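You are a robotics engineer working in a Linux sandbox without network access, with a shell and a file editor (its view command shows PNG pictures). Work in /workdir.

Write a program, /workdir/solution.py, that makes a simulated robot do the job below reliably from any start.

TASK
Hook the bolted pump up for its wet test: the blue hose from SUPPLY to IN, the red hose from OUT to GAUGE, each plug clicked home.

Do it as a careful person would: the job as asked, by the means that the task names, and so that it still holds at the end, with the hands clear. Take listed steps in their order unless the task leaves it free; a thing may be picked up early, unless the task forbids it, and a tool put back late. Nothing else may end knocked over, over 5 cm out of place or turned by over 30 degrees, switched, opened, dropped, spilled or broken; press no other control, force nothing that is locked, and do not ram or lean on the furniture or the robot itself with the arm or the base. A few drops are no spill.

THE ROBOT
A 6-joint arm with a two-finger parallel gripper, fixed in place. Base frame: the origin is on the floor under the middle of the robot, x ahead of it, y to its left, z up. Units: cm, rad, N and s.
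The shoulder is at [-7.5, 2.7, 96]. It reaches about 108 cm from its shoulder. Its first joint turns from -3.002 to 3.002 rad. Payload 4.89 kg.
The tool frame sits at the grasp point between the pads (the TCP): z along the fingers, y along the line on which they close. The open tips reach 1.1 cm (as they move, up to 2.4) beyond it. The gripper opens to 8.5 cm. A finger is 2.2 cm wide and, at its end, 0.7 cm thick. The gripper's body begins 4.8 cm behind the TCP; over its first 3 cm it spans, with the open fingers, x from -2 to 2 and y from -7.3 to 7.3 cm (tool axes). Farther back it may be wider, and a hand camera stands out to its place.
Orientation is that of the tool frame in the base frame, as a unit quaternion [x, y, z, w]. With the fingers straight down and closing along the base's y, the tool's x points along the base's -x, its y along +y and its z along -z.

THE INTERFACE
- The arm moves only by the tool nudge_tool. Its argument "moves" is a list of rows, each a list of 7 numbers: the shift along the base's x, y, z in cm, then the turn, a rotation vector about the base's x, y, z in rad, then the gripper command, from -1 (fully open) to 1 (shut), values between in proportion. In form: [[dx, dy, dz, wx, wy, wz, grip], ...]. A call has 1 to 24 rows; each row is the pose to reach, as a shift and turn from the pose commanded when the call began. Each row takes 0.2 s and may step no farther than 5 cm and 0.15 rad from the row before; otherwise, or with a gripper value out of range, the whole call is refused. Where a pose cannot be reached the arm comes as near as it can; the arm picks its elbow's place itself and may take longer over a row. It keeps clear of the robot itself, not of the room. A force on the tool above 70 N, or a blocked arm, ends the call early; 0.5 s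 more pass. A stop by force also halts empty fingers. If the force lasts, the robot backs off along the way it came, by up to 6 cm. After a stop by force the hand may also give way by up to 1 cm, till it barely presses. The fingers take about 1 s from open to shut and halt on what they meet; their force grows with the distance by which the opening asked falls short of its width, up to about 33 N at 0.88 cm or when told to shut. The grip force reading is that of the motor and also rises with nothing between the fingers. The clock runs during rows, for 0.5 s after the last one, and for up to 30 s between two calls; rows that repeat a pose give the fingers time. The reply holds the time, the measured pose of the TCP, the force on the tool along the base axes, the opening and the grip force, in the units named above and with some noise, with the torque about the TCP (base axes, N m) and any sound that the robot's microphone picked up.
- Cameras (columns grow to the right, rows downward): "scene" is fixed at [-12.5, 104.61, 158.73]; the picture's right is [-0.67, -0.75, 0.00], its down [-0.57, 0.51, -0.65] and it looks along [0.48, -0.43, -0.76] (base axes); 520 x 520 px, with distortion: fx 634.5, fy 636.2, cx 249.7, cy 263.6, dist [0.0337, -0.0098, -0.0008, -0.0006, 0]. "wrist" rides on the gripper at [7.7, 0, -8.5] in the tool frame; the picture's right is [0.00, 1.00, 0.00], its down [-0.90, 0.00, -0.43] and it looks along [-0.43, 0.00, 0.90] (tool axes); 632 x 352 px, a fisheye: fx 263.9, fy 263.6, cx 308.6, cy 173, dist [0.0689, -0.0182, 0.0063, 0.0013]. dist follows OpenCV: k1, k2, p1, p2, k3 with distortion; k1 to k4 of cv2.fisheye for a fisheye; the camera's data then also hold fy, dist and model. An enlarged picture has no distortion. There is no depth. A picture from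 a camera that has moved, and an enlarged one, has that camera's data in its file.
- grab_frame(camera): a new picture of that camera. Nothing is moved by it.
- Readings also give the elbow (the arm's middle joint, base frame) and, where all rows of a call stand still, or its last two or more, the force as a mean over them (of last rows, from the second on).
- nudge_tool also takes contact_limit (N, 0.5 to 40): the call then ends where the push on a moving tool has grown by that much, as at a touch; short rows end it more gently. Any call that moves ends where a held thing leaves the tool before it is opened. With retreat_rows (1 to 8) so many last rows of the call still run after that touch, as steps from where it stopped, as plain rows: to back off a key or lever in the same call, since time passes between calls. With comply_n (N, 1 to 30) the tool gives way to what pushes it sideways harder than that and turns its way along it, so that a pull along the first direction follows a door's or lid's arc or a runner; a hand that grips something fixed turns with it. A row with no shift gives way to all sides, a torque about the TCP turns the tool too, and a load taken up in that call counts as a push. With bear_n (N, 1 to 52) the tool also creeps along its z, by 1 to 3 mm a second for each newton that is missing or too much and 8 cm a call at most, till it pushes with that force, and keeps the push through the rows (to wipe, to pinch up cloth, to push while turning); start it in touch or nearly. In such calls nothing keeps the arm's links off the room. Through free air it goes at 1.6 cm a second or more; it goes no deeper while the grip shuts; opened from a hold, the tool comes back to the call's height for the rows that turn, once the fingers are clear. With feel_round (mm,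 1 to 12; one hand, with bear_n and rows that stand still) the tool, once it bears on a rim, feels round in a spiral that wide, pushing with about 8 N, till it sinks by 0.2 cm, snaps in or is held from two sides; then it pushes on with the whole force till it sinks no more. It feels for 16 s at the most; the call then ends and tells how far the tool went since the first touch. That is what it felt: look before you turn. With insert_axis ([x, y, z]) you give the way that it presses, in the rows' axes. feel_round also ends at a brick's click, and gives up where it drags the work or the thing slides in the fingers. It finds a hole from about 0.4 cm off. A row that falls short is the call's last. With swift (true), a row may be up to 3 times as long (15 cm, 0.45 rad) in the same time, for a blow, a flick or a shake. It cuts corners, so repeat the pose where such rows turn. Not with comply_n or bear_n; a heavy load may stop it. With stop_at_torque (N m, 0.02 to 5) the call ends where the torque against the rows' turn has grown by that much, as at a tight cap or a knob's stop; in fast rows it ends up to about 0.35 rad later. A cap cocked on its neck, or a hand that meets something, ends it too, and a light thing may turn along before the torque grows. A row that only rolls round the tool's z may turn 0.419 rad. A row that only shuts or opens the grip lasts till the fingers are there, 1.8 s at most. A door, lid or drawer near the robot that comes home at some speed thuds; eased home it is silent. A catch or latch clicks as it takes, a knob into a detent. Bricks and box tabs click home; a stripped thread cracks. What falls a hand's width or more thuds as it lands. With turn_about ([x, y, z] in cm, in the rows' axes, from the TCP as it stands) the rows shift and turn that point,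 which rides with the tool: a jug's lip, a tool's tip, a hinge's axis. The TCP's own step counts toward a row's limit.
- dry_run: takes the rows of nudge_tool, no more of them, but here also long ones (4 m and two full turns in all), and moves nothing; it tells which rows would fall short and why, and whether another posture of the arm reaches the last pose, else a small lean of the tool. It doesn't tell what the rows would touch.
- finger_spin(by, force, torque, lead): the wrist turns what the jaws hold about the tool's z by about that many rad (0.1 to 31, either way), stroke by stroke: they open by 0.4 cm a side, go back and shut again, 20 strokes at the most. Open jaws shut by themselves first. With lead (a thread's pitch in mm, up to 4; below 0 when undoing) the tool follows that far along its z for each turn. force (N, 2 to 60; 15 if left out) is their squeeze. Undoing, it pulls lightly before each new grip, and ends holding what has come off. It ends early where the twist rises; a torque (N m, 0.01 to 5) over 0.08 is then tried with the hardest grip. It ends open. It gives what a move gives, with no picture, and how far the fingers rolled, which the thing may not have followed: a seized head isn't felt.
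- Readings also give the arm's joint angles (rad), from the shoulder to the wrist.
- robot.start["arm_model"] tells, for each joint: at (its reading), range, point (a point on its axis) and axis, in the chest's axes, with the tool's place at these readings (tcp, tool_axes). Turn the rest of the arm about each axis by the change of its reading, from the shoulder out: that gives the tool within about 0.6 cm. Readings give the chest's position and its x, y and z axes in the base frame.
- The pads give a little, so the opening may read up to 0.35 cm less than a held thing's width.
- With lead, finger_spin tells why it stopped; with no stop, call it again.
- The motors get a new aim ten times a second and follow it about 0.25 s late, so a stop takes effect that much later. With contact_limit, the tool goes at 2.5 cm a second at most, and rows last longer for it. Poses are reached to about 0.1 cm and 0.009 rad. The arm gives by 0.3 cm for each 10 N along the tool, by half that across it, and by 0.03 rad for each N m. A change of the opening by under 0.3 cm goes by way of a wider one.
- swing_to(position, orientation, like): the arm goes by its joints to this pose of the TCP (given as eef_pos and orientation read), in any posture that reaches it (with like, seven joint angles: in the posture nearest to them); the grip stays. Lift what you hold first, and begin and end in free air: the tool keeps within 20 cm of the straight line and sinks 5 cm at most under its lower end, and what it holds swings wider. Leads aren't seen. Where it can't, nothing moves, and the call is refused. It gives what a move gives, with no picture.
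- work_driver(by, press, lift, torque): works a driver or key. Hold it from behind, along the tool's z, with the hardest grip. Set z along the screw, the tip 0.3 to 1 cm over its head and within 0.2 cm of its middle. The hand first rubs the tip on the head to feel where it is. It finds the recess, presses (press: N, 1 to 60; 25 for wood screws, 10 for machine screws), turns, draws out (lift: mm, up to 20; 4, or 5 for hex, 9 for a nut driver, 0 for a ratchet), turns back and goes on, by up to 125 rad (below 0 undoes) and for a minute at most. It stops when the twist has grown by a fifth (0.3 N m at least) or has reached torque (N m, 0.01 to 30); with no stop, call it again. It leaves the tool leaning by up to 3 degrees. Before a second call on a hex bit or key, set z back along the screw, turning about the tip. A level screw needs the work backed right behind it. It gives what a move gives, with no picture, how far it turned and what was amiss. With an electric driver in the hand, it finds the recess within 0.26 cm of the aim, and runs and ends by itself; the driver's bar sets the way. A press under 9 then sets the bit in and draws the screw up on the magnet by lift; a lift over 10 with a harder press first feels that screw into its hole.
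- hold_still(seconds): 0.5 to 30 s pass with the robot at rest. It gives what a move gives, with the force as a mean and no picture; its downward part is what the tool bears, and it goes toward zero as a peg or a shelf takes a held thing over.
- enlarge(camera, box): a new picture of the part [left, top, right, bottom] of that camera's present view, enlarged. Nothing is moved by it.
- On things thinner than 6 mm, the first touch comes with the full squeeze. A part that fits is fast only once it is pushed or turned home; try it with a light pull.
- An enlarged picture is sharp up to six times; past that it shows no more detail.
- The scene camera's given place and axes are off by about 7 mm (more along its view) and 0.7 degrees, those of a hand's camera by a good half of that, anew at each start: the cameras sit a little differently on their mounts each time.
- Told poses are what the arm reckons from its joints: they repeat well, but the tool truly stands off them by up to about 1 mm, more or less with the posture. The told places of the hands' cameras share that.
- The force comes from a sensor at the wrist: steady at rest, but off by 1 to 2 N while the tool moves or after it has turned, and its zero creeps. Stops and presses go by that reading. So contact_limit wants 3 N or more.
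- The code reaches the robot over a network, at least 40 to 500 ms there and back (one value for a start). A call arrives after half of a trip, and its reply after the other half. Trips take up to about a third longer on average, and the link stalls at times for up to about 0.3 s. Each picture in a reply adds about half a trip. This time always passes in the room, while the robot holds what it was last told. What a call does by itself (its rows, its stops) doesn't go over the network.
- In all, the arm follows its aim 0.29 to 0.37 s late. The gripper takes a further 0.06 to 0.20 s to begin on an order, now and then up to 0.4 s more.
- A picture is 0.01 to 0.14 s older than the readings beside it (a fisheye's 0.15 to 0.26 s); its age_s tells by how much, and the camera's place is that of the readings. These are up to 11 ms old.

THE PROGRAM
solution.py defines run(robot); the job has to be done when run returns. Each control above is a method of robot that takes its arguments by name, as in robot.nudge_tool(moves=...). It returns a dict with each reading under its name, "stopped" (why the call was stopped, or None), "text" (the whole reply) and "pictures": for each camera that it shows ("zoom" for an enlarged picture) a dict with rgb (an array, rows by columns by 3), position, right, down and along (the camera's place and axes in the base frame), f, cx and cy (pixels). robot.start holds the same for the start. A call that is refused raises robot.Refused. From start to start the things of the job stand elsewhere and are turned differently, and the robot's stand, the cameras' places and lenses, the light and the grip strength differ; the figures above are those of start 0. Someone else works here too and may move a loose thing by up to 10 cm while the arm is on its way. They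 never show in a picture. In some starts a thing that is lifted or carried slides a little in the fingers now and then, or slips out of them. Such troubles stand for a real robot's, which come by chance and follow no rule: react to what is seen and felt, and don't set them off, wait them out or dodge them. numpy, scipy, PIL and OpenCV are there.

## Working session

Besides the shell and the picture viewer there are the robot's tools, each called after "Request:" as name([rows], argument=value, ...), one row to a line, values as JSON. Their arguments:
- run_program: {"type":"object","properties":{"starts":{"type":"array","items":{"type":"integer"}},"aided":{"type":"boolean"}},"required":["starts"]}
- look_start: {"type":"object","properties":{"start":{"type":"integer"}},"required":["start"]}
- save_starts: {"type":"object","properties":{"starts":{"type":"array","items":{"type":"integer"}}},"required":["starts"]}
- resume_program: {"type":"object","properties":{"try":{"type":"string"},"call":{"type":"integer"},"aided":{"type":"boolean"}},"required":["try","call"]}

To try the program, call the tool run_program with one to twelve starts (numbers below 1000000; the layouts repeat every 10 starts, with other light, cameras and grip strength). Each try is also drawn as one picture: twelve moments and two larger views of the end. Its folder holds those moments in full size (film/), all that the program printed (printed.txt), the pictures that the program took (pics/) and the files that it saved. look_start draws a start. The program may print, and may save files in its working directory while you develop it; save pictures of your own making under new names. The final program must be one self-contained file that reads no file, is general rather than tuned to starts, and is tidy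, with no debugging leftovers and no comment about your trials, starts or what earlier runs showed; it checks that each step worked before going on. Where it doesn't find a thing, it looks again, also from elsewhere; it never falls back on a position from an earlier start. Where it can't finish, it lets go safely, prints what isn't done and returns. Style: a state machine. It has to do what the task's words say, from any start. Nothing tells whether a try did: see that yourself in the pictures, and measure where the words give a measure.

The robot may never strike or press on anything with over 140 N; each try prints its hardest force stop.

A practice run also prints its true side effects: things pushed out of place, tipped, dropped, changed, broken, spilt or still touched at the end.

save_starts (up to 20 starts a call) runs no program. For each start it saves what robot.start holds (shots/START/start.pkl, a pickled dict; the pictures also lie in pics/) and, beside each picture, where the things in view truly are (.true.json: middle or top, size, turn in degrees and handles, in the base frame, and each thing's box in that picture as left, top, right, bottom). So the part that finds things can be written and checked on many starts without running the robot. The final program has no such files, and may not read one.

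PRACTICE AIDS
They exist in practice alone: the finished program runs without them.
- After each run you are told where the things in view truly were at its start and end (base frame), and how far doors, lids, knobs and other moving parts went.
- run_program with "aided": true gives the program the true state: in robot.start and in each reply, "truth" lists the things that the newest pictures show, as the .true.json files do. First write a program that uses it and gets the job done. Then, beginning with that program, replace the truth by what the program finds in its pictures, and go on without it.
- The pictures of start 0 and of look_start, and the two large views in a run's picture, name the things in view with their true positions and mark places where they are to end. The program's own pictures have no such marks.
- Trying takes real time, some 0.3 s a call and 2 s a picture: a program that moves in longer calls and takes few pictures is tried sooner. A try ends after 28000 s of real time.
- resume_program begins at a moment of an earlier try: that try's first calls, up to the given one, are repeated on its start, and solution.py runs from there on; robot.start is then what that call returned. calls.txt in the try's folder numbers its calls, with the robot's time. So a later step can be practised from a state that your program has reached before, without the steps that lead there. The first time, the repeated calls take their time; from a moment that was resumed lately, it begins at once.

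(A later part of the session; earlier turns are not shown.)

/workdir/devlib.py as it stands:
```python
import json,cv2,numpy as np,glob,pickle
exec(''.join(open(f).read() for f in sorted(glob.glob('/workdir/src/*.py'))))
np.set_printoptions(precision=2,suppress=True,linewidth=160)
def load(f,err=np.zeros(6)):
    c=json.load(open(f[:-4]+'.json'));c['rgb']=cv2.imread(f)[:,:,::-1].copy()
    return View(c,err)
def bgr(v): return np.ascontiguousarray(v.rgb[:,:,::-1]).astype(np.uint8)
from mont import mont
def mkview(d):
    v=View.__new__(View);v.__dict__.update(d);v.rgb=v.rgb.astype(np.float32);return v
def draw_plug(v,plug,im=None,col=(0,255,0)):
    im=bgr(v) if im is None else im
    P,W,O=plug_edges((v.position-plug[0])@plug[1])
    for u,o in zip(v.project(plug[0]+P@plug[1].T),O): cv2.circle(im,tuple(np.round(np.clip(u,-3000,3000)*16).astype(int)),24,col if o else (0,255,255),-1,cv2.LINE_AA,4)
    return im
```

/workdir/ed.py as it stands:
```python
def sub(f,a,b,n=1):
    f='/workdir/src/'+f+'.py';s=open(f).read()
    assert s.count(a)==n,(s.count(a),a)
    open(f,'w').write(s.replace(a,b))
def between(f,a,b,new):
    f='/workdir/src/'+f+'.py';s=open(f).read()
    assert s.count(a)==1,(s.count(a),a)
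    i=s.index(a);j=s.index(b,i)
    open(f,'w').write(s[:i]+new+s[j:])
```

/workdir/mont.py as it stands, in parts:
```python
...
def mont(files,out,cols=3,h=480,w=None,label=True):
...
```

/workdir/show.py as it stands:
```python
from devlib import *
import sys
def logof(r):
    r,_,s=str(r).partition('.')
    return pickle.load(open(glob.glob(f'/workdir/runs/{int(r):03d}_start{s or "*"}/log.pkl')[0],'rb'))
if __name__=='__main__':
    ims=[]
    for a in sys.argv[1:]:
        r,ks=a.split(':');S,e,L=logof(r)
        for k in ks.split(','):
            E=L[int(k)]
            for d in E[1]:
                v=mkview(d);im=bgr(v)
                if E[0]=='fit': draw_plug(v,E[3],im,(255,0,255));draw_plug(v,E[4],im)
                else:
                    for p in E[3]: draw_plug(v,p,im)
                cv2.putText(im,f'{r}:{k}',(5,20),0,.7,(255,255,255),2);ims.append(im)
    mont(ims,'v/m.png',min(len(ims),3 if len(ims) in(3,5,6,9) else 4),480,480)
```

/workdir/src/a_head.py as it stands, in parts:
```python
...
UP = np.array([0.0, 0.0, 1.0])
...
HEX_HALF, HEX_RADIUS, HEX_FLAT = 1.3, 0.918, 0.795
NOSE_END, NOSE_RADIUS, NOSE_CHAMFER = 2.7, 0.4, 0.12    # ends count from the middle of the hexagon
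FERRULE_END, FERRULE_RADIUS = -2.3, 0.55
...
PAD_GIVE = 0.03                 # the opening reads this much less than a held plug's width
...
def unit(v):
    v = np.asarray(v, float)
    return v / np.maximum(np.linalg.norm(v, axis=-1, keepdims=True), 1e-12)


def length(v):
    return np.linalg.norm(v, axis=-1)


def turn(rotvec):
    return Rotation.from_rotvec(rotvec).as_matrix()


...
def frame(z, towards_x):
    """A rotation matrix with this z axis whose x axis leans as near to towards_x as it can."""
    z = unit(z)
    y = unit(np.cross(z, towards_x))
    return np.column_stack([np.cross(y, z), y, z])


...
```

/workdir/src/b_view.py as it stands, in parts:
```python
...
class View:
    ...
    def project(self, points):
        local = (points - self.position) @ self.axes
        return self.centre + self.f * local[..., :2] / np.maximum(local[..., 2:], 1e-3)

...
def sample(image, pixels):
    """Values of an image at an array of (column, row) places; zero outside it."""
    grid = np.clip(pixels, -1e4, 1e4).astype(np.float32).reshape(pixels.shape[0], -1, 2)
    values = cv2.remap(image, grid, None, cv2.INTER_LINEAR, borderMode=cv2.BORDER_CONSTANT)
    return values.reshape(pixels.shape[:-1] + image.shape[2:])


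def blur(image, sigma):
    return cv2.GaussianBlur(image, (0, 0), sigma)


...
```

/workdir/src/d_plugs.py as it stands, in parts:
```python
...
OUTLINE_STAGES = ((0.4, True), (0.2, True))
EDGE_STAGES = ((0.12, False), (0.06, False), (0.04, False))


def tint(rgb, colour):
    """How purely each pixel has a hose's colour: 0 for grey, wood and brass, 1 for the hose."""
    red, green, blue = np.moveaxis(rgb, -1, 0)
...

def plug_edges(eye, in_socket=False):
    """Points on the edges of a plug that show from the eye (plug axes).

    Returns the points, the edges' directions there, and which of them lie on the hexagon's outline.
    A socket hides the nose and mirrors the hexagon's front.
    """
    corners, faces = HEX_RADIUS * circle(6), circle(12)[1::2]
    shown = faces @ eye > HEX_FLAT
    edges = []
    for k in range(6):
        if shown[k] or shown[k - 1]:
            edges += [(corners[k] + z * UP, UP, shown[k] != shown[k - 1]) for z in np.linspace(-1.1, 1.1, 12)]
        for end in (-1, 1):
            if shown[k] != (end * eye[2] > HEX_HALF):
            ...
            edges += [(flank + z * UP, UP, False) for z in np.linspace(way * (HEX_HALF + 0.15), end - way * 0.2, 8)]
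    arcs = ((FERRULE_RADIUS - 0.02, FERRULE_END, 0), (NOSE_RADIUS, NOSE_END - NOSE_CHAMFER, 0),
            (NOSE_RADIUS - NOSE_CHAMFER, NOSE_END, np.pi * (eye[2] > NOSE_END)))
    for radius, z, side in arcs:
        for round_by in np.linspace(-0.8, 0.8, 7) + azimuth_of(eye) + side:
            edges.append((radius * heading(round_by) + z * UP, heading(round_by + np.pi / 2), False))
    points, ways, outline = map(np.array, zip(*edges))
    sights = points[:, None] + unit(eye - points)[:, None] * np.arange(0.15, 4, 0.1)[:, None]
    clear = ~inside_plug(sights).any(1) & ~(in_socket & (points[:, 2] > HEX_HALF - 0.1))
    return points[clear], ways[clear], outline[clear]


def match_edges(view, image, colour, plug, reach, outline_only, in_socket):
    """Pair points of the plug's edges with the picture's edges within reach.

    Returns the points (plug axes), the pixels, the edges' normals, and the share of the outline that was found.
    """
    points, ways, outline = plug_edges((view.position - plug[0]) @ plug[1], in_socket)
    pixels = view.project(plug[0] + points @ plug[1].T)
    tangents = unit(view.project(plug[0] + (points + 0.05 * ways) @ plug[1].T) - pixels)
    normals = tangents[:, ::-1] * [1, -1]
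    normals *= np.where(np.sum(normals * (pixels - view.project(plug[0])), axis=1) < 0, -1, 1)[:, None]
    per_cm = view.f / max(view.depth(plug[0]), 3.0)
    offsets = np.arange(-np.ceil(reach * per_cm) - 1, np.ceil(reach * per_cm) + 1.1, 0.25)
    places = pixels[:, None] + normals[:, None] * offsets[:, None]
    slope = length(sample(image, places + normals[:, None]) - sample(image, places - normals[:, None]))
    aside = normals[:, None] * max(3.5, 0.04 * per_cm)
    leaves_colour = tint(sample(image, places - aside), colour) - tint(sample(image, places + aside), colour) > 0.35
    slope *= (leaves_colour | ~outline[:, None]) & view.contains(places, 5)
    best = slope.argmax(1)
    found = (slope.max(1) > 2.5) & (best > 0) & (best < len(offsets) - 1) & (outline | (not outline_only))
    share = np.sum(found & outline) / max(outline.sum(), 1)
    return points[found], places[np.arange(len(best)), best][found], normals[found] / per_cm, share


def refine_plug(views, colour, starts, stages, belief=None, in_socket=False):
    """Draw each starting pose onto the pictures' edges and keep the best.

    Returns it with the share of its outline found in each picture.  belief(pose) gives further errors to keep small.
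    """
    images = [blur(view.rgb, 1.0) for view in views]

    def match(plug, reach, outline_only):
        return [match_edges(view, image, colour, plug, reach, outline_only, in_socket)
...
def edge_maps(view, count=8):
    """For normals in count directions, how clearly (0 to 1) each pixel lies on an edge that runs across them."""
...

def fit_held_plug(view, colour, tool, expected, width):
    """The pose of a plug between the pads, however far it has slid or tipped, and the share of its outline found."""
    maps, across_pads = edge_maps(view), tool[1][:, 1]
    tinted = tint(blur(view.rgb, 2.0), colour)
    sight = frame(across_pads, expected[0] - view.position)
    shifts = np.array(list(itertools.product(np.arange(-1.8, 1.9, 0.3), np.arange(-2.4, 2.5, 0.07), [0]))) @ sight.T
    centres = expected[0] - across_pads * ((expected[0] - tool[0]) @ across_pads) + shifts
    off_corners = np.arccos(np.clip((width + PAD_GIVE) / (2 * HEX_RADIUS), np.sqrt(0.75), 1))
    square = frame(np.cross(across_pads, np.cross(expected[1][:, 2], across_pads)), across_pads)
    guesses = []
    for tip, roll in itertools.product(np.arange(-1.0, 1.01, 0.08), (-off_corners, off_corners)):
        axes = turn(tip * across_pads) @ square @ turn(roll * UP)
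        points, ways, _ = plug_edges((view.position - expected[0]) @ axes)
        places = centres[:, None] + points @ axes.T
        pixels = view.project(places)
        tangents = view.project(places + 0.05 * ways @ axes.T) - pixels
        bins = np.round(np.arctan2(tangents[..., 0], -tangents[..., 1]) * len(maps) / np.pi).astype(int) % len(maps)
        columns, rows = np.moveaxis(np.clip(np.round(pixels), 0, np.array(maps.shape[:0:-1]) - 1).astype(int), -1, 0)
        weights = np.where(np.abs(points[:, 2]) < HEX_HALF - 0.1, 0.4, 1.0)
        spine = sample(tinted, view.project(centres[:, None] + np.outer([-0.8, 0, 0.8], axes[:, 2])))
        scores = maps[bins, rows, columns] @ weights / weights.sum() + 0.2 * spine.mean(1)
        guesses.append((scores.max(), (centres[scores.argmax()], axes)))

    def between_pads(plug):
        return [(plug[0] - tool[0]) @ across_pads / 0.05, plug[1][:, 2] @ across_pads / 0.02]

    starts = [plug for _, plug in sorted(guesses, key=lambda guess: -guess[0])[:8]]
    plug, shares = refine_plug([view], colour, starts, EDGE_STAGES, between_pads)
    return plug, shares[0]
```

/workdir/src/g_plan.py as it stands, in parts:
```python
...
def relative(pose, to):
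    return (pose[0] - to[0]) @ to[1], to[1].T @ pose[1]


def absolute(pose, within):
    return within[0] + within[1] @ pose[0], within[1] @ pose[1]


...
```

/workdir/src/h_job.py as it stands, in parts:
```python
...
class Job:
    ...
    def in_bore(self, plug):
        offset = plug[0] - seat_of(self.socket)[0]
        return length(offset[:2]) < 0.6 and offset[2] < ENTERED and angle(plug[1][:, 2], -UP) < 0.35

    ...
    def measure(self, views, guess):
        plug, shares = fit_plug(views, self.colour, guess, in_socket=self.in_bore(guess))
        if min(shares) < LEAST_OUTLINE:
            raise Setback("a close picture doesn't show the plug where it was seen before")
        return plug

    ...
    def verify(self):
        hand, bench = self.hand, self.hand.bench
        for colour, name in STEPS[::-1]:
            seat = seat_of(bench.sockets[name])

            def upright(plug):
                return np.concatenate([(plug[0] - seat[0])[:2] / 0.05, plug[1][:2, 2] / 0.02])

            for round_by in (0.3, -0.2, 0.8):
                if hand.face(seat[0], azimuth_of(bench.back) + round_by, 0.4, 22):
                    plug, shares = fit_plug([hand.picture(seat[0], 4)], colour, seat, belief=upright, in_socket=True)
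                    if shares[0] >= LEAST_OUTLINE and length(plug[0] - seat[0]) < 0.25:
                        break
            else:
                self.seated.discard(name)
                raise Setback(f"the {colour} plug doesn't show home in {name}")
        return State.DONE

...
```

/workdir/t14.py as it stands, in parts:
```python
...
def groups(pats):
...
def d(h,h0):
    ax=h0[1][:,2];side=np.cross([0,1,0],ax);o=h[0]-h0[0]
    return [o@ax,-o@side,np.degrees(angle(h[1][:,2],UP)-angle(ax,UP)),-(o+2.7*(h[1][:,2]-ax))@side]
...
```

```bash
cd /workdir && python - <<'EOF'
from ed import *
sub('d_plugs','''def plug_edges(eye, in_socket=False):
    """Points on the edges of a plug that show from the eye (plug axes).

    Returns the points, the edges' directions there, and which of them lie on the hexagon's outline.
    A socket hides the nose and mirrors the hexagon's front.
    """''','''def plug_edges(eye, hidden=IN_THE_OPEN):
    """Points on the edges of a plug that show from the eye (plug axes).

    Returns the points, the edges' directions there, and which of them lie on the hexagon's outline.
    """''')
sub('d_plugs','~(in_socket & (points[:, 2] > HEX_HALF - 0.1))','((points[:, 2] <= hidden[0]) | (points[:, 2] >= hidden[1]))')
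sub('d_plugs','''EDGE_STAGES = ((0.12, False), (0.06, False), (0.04, False))
''','''EDGE_STAGES = ((0.12, False), (0.06, False), (0.04, False))

# The stretch of a plug that shows no true edges: a socket hides the nose, and the pads shade the hexagon's sides.
IN_THE_OPEN, IN_A_SOCKET, IN_THE_FINGERS = (0, 0), (HEX_HALF - 0.1, np.inf), (0.1 - HEX_HALF, HEX_HALF - 0.1)
''')
sub('d_plugs','outline_only, in_socket)','outline_only, hidden)',2)
sub('d_plugs','@ plug[1], in_socket)','@ plug[1], hidden)')
sub('d_plugs','belief=None, in_socket=False','belief=None, hidden=IN_THE_OPEN')
s=open('src/d_plugs.py').read()
i=s.index('def fit_held_plug')
s=s[:i]+'''def fit_held_plug(view, colour, tool, expected, width):
    """The pose of a plug between the pads, however far it has slid or tipped, and the share of its outline found.

    One picture tells distance and tilt only roughly, so the expected pose counts too while the picture agrees with it.
    """
    maps, across_pads = edge_maps(view), tool[1][:, 1]
    tinted = tint(blur(view.rgb, 2.0), colour)
    sight = frame(across_pads, expected[0] - view.position)
    shifts = np.array(list(itertools.product(np.arange(-1.8, 1.9, 0.3), np.arange(-2.4, 2.5, 0.07), [0]))) @ sight.T
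    centre = expected[0] - across_pads * ((expected[0] - tool[0]) @ across_pads)
    off_corners = np.arccos(np.clip((width + PAD_GIVE) / (2 * HEX_RADIUS), np.sqrt(0.75), 1))
    square = frame(np.cross(across_pads, np.cross(expected[1][:, 2], across_pads)), across_pads)
    unmoved = [(centre, square @ turn(roll * UP)) for roll in (-off_corners, off_corners)]
    guesses = []
    for tip, (_, rolled) in itertools.product(np.arange(-1.0, 1.01, 0.08), unmoved):
        axes = turn(tip * across_pads) @ rolled
        points, ways, _ = plug_edges((view.position - centre) @ axes)
        places = centre + shifts[:, None] + points @ axes.T
        pixels = view.project(places)
        tangents = view.project(places + 0.05 * ways @ axes.T) - pixels
        bins = np.round(np.arctan2(tangents[..., 0], -tangents[..., 1]) * len(maps) / np.pi).astype(int) % len(maps)
        columns, rows = np.moveaxis(np.clip(np.round(pixels), 0, np.array(maps.shape[:0:-1]) - 1).astype(int), -1, 0)
        weights = np.where(np.abs(points[:, 2]) < HEX_HALF - 0.1, 0.4, 1.0)
        spine = sample(tinted, view.project(centre + shifts[:, None] + np.outer([-0.8, 0, 0.8], axes[:, 2])))
        scores = maps[bins, rows, columns] @ weights / weights.sum() + 0.2 * spine.mean(1)
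        guesses.append((scores.max(), (centre + shifts[scores.argmax()], axes)))

    def belief(plug):
        slid, tipped = plug[0] - centre, plug[1][:, 2] - square[:, 2]
        change = np.concatenate([slid @ sight[:, :2] / [0.15, 0.3], tipped / 0.1])
        return [slid @ across_pads / 0.005, tipped @ across_pads / 0.01, *6 * change / np.hypot(1, length(change))]

    starts = unmoved + [plug for _, plug in sorted(guesses, key=lambda guess: -guess[0])[:8]]
    plug, shares = refine_plug([view], colour, starts, EDGE_STAGES[:1] + EDGE_STAGES, belief, IN_THE_FINGERS)
    return plug, shares[0]


'''
open('src/d_plugs.py','w').write(s)
sub('h_job','in_socket=self.in_bore(guess)','hidden=IN_A_SOCKET if self.in_bore(guess) else IN_THE_OPEN')
sub('h_job','in_socket=True','hidden=IN_A_SOCKET')
EOF
time python t14.py new
```

```text
023.0:6 b 1.81  0.09 -0.03  0.5 -0.05| 0.05 -0.05  0.6 -0.08 1.00
023.0:11 b 1.81 -0.01 -0.07  3.0 -0.21|-0.02 -0.07  2.8 -0.20 1.00
023.0:21 r 1.81 -0.01  0.02  0.3  0.01| 0.00 -0.01  0.4 -0.03 1.00
023.0:29 r 1.55  0.17  0.13  0.2  0.12| 0.15  0.13  0.9  0.09 0.96
023.1:3 b 1.81 -0.02 -0.02  0.8 -0.06| 0.01 -0.05  0.5 -0.07 0.93
023.1:8 b 1.55  0.03  0.03  1.5 -0.04| 0.00  0.12  2.5  0.00| 0.03  0.10  3.6 -0.07| 0.04  0.07  2.4 -0.04 0.79
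023.1:21 b 1.81 -0.06 -0.01  0.4 -0.02 0.60
023.1:25 b 1.81 -0.04 -0.01 -0.0 -0.01|-0.04 -0.01  0.5 -0.03 0.48
023.1:30 r 1.81 -0.04 -0.09  0.3 -0.10|-0.03 -0.04 -0.1 -0.04|-0.00 -0.06  0.4 -0.07|-0.07 -0.06  0.1 -0.06 0.97
023.1:37 r 1.78 -0.01  0.02  0.4  0.00|-0.01  0.06  0.7  0.03 0.90
023.14:3 b 1.8 -0.03  0.00  0.6 -0.03|-0.04 -0.01  0.5 -0.04 1.00
023.14:8 b 1.8  0.06 -0.04  1.2 -0.09| 0.05 -0.06  1.4 -0.12 0.96
023.14:13 r 1.8  0.10  0.04  0.2  0.03| 0.09  0.06  0.4  0.04 0.97
023.14:18 r 1.8  0.01  0.00  1.0 -0.04| 0.04 -0.01  1.3 -0.08 0.93
023.2:3 b 1.81  0.09  0.06  0.1  0.06| 0.08  0.07  0.3  0.06 1.00
023.2:8 b 1.76  0.06 -0.01  0.8 -0.05| 0.06 -0.01  1.5 -0.08 0.80
023.2:13 b 1.76 -0.00  0.02  1.0 -0.03| 0.02  0.04  1.1 -0.01 0.83
023.2:21 r 1.81 -0.04  0.04  1.0 -0.00|-0.00  0.04  1.1 -0.01 1.00
023.2:26 r 1.76  0.07  0.09  1.6  0.01| 0.07  0.11  1.7  0.03 0.90
023.4:6 b 1.79 -0.04  0.06  0.8  0.03|-0.03  0.06  0.5  0.04|-0.13  0.09 -1.5  0.16|-0.12  0.08 -0.4  0.11 0.97
023.4:15 b 1.71 -0.01  0.03  0.0  0.03| 0.02  0.04  0.7  0.01 0.90
023.4:20 r 1.79  0.08  0.01  0.8 -0.03| 0.05  0.01  1.0 -0.04 0.93
023.4:25 r 1.79  0.06  0.03  0.2  0.02| 0.07  0.04  0.3  0.03 0.97
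023.5:3 b 1.85  0.09  0.04  1.5 -0.03| 0.10  0.03  1.8 -0.06 0.97
023.5:8 b 1.81 -0.02  0.03  0.8 -0.01| 0.01  0.05  1.0  0.00 0.96
023.5:18 r 1.81 -0.01 -0.01  3.2 -0.16|-0.01  0.01  3.4 -0.15 1.00
023.5:23 r 1.76  0.01  0.01  0.7 -0.03| 0.01 -0.01  1.6 -0.08 1.00
023.6:3 b 1.79  0.00  0.08  1.1  0.03|-0.03  0.10  1.4  0.03 0.97
023.6:8 b 1.79  0.06  0.03  0.3  0.01| 0.08  0.04  0.0  0.04 0.91
023.6:16 r 1.79 -0.01  0.10  0.1  0.10|-0.00  0.10  0.6  0.08 1.00
023.6:21 r 1.6  0.01  0.04 -1.7  0.13| 0.04  0.04 -1.4  0.11 0.92
023.7:3 b 1.82 -0.04 -0.06  0.9 -0.10|-0.05 -0.08  0.5 -0.10 0.93
023.7:8 b 1.82  0.01 -0.02  0.6 -0.05|-0.01 -0.04  0.7 -0.07 1.00
023.7:16 r 1.82  0.08 -0.09  1.0 -0.14| 0.04 -0.11  0.8 -0.15 1.00
023.7:21 r 1.75  0.02 -0.05  1.1 -0.10| 0.02 -0.10  0.7 -0.13 0.93
023.8:3 b 1.79  0.03  0.00  1.2 -0.05| 0.02 -0.02  1.9 -0.11 0.93
023.8:8 b 1.79  0.03  0.03  0.3  0.02| 0.01  0.01  0.5 -0.01 1.00
023.8:16 r 1.79  0.08  0.03 -0.4  0.05| 0.09  0.05 -0.2  0.06 0.97
023.8:21 r 1.71  0.08  0.09  1.0  0.04| 0.05  0.07  2.0 -0.02 0.93
023.9:3 b 1.8  0.04  0.05  0.6  0.02| 0.02  0.04  1.0 -0.01 0.97
023.9:8 b 1.8  0.03  0.07 -0.1  0.08| 0.05  0.11  0.1  0.11| 0.04  0.11  0.8  0.07| 0.04  0.13  0.5  0.10 1.00
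023.9:18 r 1.8  0.05  0.05  0.6  0.02| 0.02  0.07  0.5  0.04 0.97
023.9:23 r 1.76  0.05  0.02  0.6 -0.00| 0.02  0.02  0.9 -0.02 0.87
024.11:3 b 1.81  0.09 -0.02  0.5 -0.04| 0.08 -0.03 -0.3 -0.02 0.90
024.11:8 b 1.55 -0.02  0.19  0.1  0.18| 0.00  0.18  0.2  0.17|-0.05  0.18  0.0  0.18|-0.05  0.16  0.1  0.16 0.93
024.3:3 b 1.79  0.10 -0.05  0.8 -0.08| 0.08 -0.06  1.2 -0.12 1.00
024.3:8 b 1.76  0.05  0.06  0.3  0.05| 0.05  0.08  0.3  0.07 1.00
median [ 0.02  0.03  0.64 -0.01  1.  ] mad [0.05 0.06 0.56 0.07 0.  ] p90 [0.07 0.1  1.25 0.13 0.1 ]
repeat p50 [0.02 0.02 0.28 0.02 0.03] p90 [0.04 0.03 0.92 0.05 0.09]
real	1m55.424s
user	3m14.268s
sys	0m3.934s
```

```bash
cd /workdir && cat > t15.py <<'EOF'
from t14 import *
def job(a):
    k,g=a;rng=np.random.default_rng(k);E=g[0][2];v=mkview(E[1][0])
    p,s=fit_held_plug(v,E[2],E[5],E[3],E[6]);h0=relative(p,E[5]);out=[]
    for r in (0.3,0.8):
        a=rng.uniform(0,6.3);t=rng.normal()*r*.3
        h1=(h0[0]+r*np.array([np.cos(a),0,np.sin(a)]),turn([0,t,0])@h0[1])
        p,s=fit_held_plug(v,E[2],E[5],absolute(h1,E[5]),E[6])
        out.append(d(h1,h0)+d(relative(p,E[5]),h0)+[s])
    return np.array(out)
if __name__=='__main__':
    G=groups(['023*','024*'])
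    R=Pool().map(job,list(enumerate(G)))
    for g,r in zip(G,R):
        for x in r:
            if abs(x[7])>.15 or abs(x[6])>4: print(f'{g[0][0]}:{g[0][1]}',g[0][2][6],x)
    A=np.vstack(R);print(np.percentile(abs(A[:,4:8]),[50,90],axis=0))
EOF
time python t15.py
```

```text
023.0:11 1.81 [  0.77   0.21 -17.92   1.04   0.04  -0.19   5.01  -0.43   1.  ]
023.0:29 1.55 [-0.28 -0.75 -7.81 -0.38 -0.17 -0.73 -8.77 -0.32  0.59]
023.1:8 1.55 [-0.07 -0.29 -6.83  0.03  0.02 -0.25 -8.21  0.13  0.95]
023.1:8 1.55 [-0.71  0.37  5.78  0.1  -0.04  0.23 -5.44  0.48  0.95]
023.1:21 1.81 [-0.3   0.    9.15 -0.43 -0.19  0.07  7.96 -0.31  0.76]
023.1:21 1.81 [-0.38  0.7  -1.9   0.79 -0.41  0.7  -3.11  0.85  0.8 ]
023.1:25 1.81 [-0.26 -0.15  1.54 -0.22 -0.21 -0.12  1.13 -0.17  0.25]
023.1:25 1.81 [ -0.07  -0.8  -12.24  -0.22   0.05  -0.87 -11.47  -0.34   0.44]
023.1:30 1.81 [ 0.13  0.79 -4.83  1.02  0.15  0.79 -5.39  1.04  0.3 ]
023.1:37 1.78 [-0.8   0.03  9.02 -0.39 -0.77  0.01  8.53 -0.39  0.1 ]
023.14:18 1.8 [-0.23 -0.77  0.96 -0.81 -0.18 -0.74 -3.76 -0.57  0.78]
023.2:8 1.76 [  0.07   0.8  -12.86   1.4    0.79   1.82  -4.91   2.05   0.12]
023.2:13 1.76 [  0.8   -0.07  14.17  -0.73   0.19  -1.9  -21.37  -0.91   0.17]
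023.2:26 1.76 [-0.08  0.29 -5.82  0.56 -0.04  0.2  -1.44  0.26  0.83]
023.2:26 1.76 [  0.36   0.71 -15.2    1.42   0.33   0.72 -15.61   1.44   0.17]
023.4:15 1.71 [ 0.12  0.27  6.21 -0.02  0.05  0.28  2.38  0.17  1.  ]
023.5:8 1.81 [-0.77  0.23 -2.57  0.35 -0.76  0.23 -2.32  0.34  0.18]
023.6:8 1.79 [-0.04 -0.3   0.68 -0.33 -0.09 -0.3  -1.1  -0.24  0.96]
023.6:8 1.79 [-0.5  -0.63 -7.21 -0.29 -0.55 -0.62 -7.33 -0.27  0.09]
023.7:3 1.82 [ 0.09 -0.29  1.36 -0.35  0.02 -0.21  4.5  -0.42  0.97]
023.7:3 1.82 [ -0.73  -0.32 -13.36   0.3   -0.73  -0.32 -12.88   0.28   0.13]
023.7:21 1.75 [ 0.24 -0.18 -6.48  0.12  0.22 -0.2  -5.37  0.06  0.14]
023.8:3 1.79 [ 0.38 -0.7  10.11 -1.17  0.46 -0.71 10.16 -1.18  0.  ]
023.8:8 1.79 [ 0.18 -0.78 -3.26 -0.63  0.06 -0.73 -4.81 -0.51  0.18]
023.9:8 1.8 [ 0.34 -0.73 10.57 -1.22  0.24 -0.71 10.95 -1.22  0.33]
023.9:23 1.76 [-0.15 -0.26 -5.36 -0.01 -0.06 -0.26 -1.93 -0.17  0.91]
023.9:23 1.76 [ 0.   -0.8  12.93 -1.4   0.1  -0.77 10.35 -1.25  0.63]
024.11:3 1.81 [-0.29 -0.08  3.49 -0.25  0.02 -0.11  3.59 -0.28  1.  ]
024.11:3 1.81 [  0.67  -0.43 -12.48   0.15   0.87  -0.46 -11.16   0.06   0.06]
[[0.   0.02 0.49 0.02]
 [0.32 0.71 8.44 0.5 ]]
real	2m12.365s
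user	4m5.113s
sys	0m5.692s
```

```bash
cd /workdir && python - <<'EOF'
from ed import *
between('d_plugs','''    def belief(plug):
        slid, tipped''','''    return plug, shares[0]''','''    def belief(firmness):
        def errors(plug):
            slid, tipped = plug[0] - centre, plug[1][:, 2] - square[:, 2]
            return [slid @ across_pads / 0.005, tipped @ across_pads / 0.01,
                    firmness * slid @ sight[:, 0], *1.5 * firmness * tipped]
        return errors

    def ends(plug):
        return unit(plug[0] + np.outer([NOSE_END, FERRULE_END], plug[1][:, 2]) - view.position)

    starts = unmoved + [plug for _, plug in sorted(guesses, key=lambda guess: -guess[0])[:8]]
    plug, shares = refine_plug([view], colour, starts, EDGE_STAGES[:1] + EDGE_STAGES, belief(2))
    has_slid = length(ends(plug) - ends(unmoved[0])).max() * length(centre - view.position) > 0.2
    plug, _ = refine_plug([view], colour, [plug], EDGE_STAGES, belief(2 if has_slid else 40), IN_THE_FINGERS)
''')
EOF
python t14.py new | awk '{ok=1; n=split($0,a,"|"); print}' | tail -50 | cut -c1-110 | grep -E "023.1:|023.2:8|023.9:8|024.11:8|023.0:11|median|repeat"; python t15.py
```

```text
023.0:11 b 1.81 -0.01 -0.04  2.4 -0.16|-0.02 -0.05  2.4 -0.16 0.93
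023.1:3 b 1.81 -0.02 -0.03  0.7 -0.06| 0.01 -0.05  0.2 -0.05 0.87
023.1:8 b 1.55  0.04  0.07 -0.2  0.08| 0.00  0.12  1.5  0.05| 0.02  0.09  3.2 -0.06| 0.04  0.07  3.0 -0.08 0.9
023.1:21 b 1.81  0.42 -0.87 -54.9  1.34 0.34
023.1:25 b 1.81 -0.03 -0.01  0.2 -0.03|-0.04  0.02  0.6 -0.01 0.67
023.1:30 r 1.81 -0.04 -0.07 -0.1 -0.07|-0.03 -0.04  0.1 -0.05|-0.00 -0.06  0.1 -0.06|-0.07 -0.05 -0.0 -0.05 0.
023.1:37 r 1.78 -0.01  0.03  0.4  0.01|-0.01  0.07  0.7  0.04 0.94
023.2:8 b 1.76 -0.08 -0.47 28.5 -1.76|-0.08 -0.48 28.3 -1.76 0.73
023.9:8 b 1.8  0.03  0.05 -0.5  0.08| 0.05  0.09 -0.3  0.10| 0.03  0.10  0.5  0.08| 0.04  0.12  0.4  0.10 0.96
024.11:8 b 1.55 -0.03  0.12 -0.4  0.14| 0.00  0.15 -0.0  0.15|-0.05  0.18  0.0  0.18|-0.03  0.93 14.2  0.27 0.
median [ 0.02  0.02  0.68 -0.01  0.93] mad [0.05 0.06 0.57 0.08 0.05] p90 [0.08 0.11 2.05 0.15 0.1 ]
repeat p50 [0.02 0.02 0.25 0.02 0.02] p90 [0.05 0.05 1.45 0.07 0.06]
023.0:11 1.81 [-0.25  0.16  4.24 -0.04  0.04 -0.22  5.55 -0.48  0.94]
023.0:11 1.81 [  0.78   0.2  -17.92   1.03   0.03  -0.22   5.47  -0.48   0.94]
023.0:21 1.81 [ 0.15  0.26 -2.7   0.39 -0.04  0.23 -2.71  0.35  0.93]
023.1:8 1.55 [-0.08 -0.29 -6.83  0.03 -0.04  0.21 -3.61  0.38  1.  ]
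023.1:8 1.55 [-0.7   0.39  5.78  0.12 -0.04  0.21 -3.57  0.38  1.  ]
023.1:21 1.81 [-0.17  0.25  9.16 -0.18 -0.49  0.98 -3.39  2.6   0.25]
023.1:21 1.81 [ 0.36  0.72 -1.9   0.8   0.33  0.72 -1.88  0.81  0.51]
023.1:25 1.81 [-0.26 -0.15  1.54 -0.23 -0.19  0.46 -6.33  0.76  0.82]
023.1:25 1.81 [ -0.07  -0.8  -12.24  -0.22   0.03  -0.77 -12.03  -0.21   0.41]
023.1:30 1.81 [ 0.04  0.3  -6.89  0.62 -0.04  0.2  -4.69  0.42  0.93]
023.14:3 1.8 [-0.14 -0.79  3.67 -0.96 -0.13 -0.79  2.79 -0.92  0.94]
023.14:18 1.8 [  0.02  -0.3  -15.87   0.44  -0.11  -0.3  -14.01   0.35   0.91]
023.2:8 1.76 [ -0.31   0.74 -12.88   1.34  -0.19   0.8  -14.08   1.46   0.92]
023.2:13 1.76 [ -0.28   0.1    3.25  -0.05   0.21  -1.16 -15.52  -0.44   0.17]
023.2:13 1.76 [  0.79  -0.14  14.17  -0.8    0.21  -1.15 -15.41  -0.43   0.17]
023.2:21 1.81 [ 0.   -0.3   1.75 -0.38 -0.02 -0.26 -1.44 -0.19  0.89]
023.2:26 1.76 [-0.08  0.29 -5.82  0.56 -0.02  0.22 -2.99  0.36  0.93]
023.2:26 1.76 [  0.37   0.71 -15.2    1.42   0.59   1.47 -20.51   2.41   0.34]
023.4:6 1.79 [-0.11  0.28  5.13  0.04  0.03  0.22  5.2  -0.03  0.89]
023.4:15 1.71 [ 0.12  0.28  6.21 -0.02  0.05  0.27  2.49  0.15  0.87]
023.4:20 1.79 [-0.11 -0.28  7.79 -0.64  0.04 -0.27  5.66 -0.53  0.91]
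023.4:25 1.79 [-0.01  0.3  -6.21  0.59  0.03  0.24 -3.25  0.39  0.93]
023.5:8 1.81 [0.08 0.29 1.77 0.21 0.08 0.26 1.57 0.19 0.85]
023.6:8 1.79 [-0.04 -0.3   0.68 -0.33 -0.09 -0.3  -1.01 -0.25  0.85]
023.7:3 1.82 [ 0.09 -0.29  1.36 -0.35  0.02 -0.25  3.45 -0.41  0.94]
023.7:8 1.82 [-0.02  0.8   8.97  0.38  0.2   0.77  9.11  0.34  0.9 ]
023.8:3 1.79 [ 0.04  0.3   3.97  0.11  0.03  0.21  4.64 -0.01  0.94]
024.11:8 1.55 [ 0.3   0.05  0.53  0.02 -0.03  0.21 -4.83  0.44  1.  ]
[[0.01 0.07 0.99 0.03]
 [0.11 0.42 5.53 0.44]]
```

```bash
cd /workdir && cat > t16.py <<'EOF'
from show import *
ims=[]
for a in sys.argv[1:]:
    r,k=a.split(':');E=logof(r)[2][int(k)];v=mkview(E[1][0])
    c=v.project(E[3][0]).astype(int);cut=lambda im:im[max(c[1]-260,0):c[1]+240,c[0]-150:c[0]+150]
    p,s=fit_held_plug(v,E[2],E[5],E[3],E[6])
    g=(255*(bgr(v)/255.)**.6).astype(np.uint8)
    ims+=[cut(g),cut(draw_plug(v,p,g.copy())),cut(cv2.cvtColor((edge_maps(v).max(0)*255).astype(np.uint8),8))]
print(v.rgb.shape,v.f)
mont(ims,'v/m.png',6,500,300)
EOF
python t16.py 23.2:8 23.2:13 23.0:11 23.14:3 23.1:21 24.11:12
```

```text
(632, 632, 3) 904.4
```

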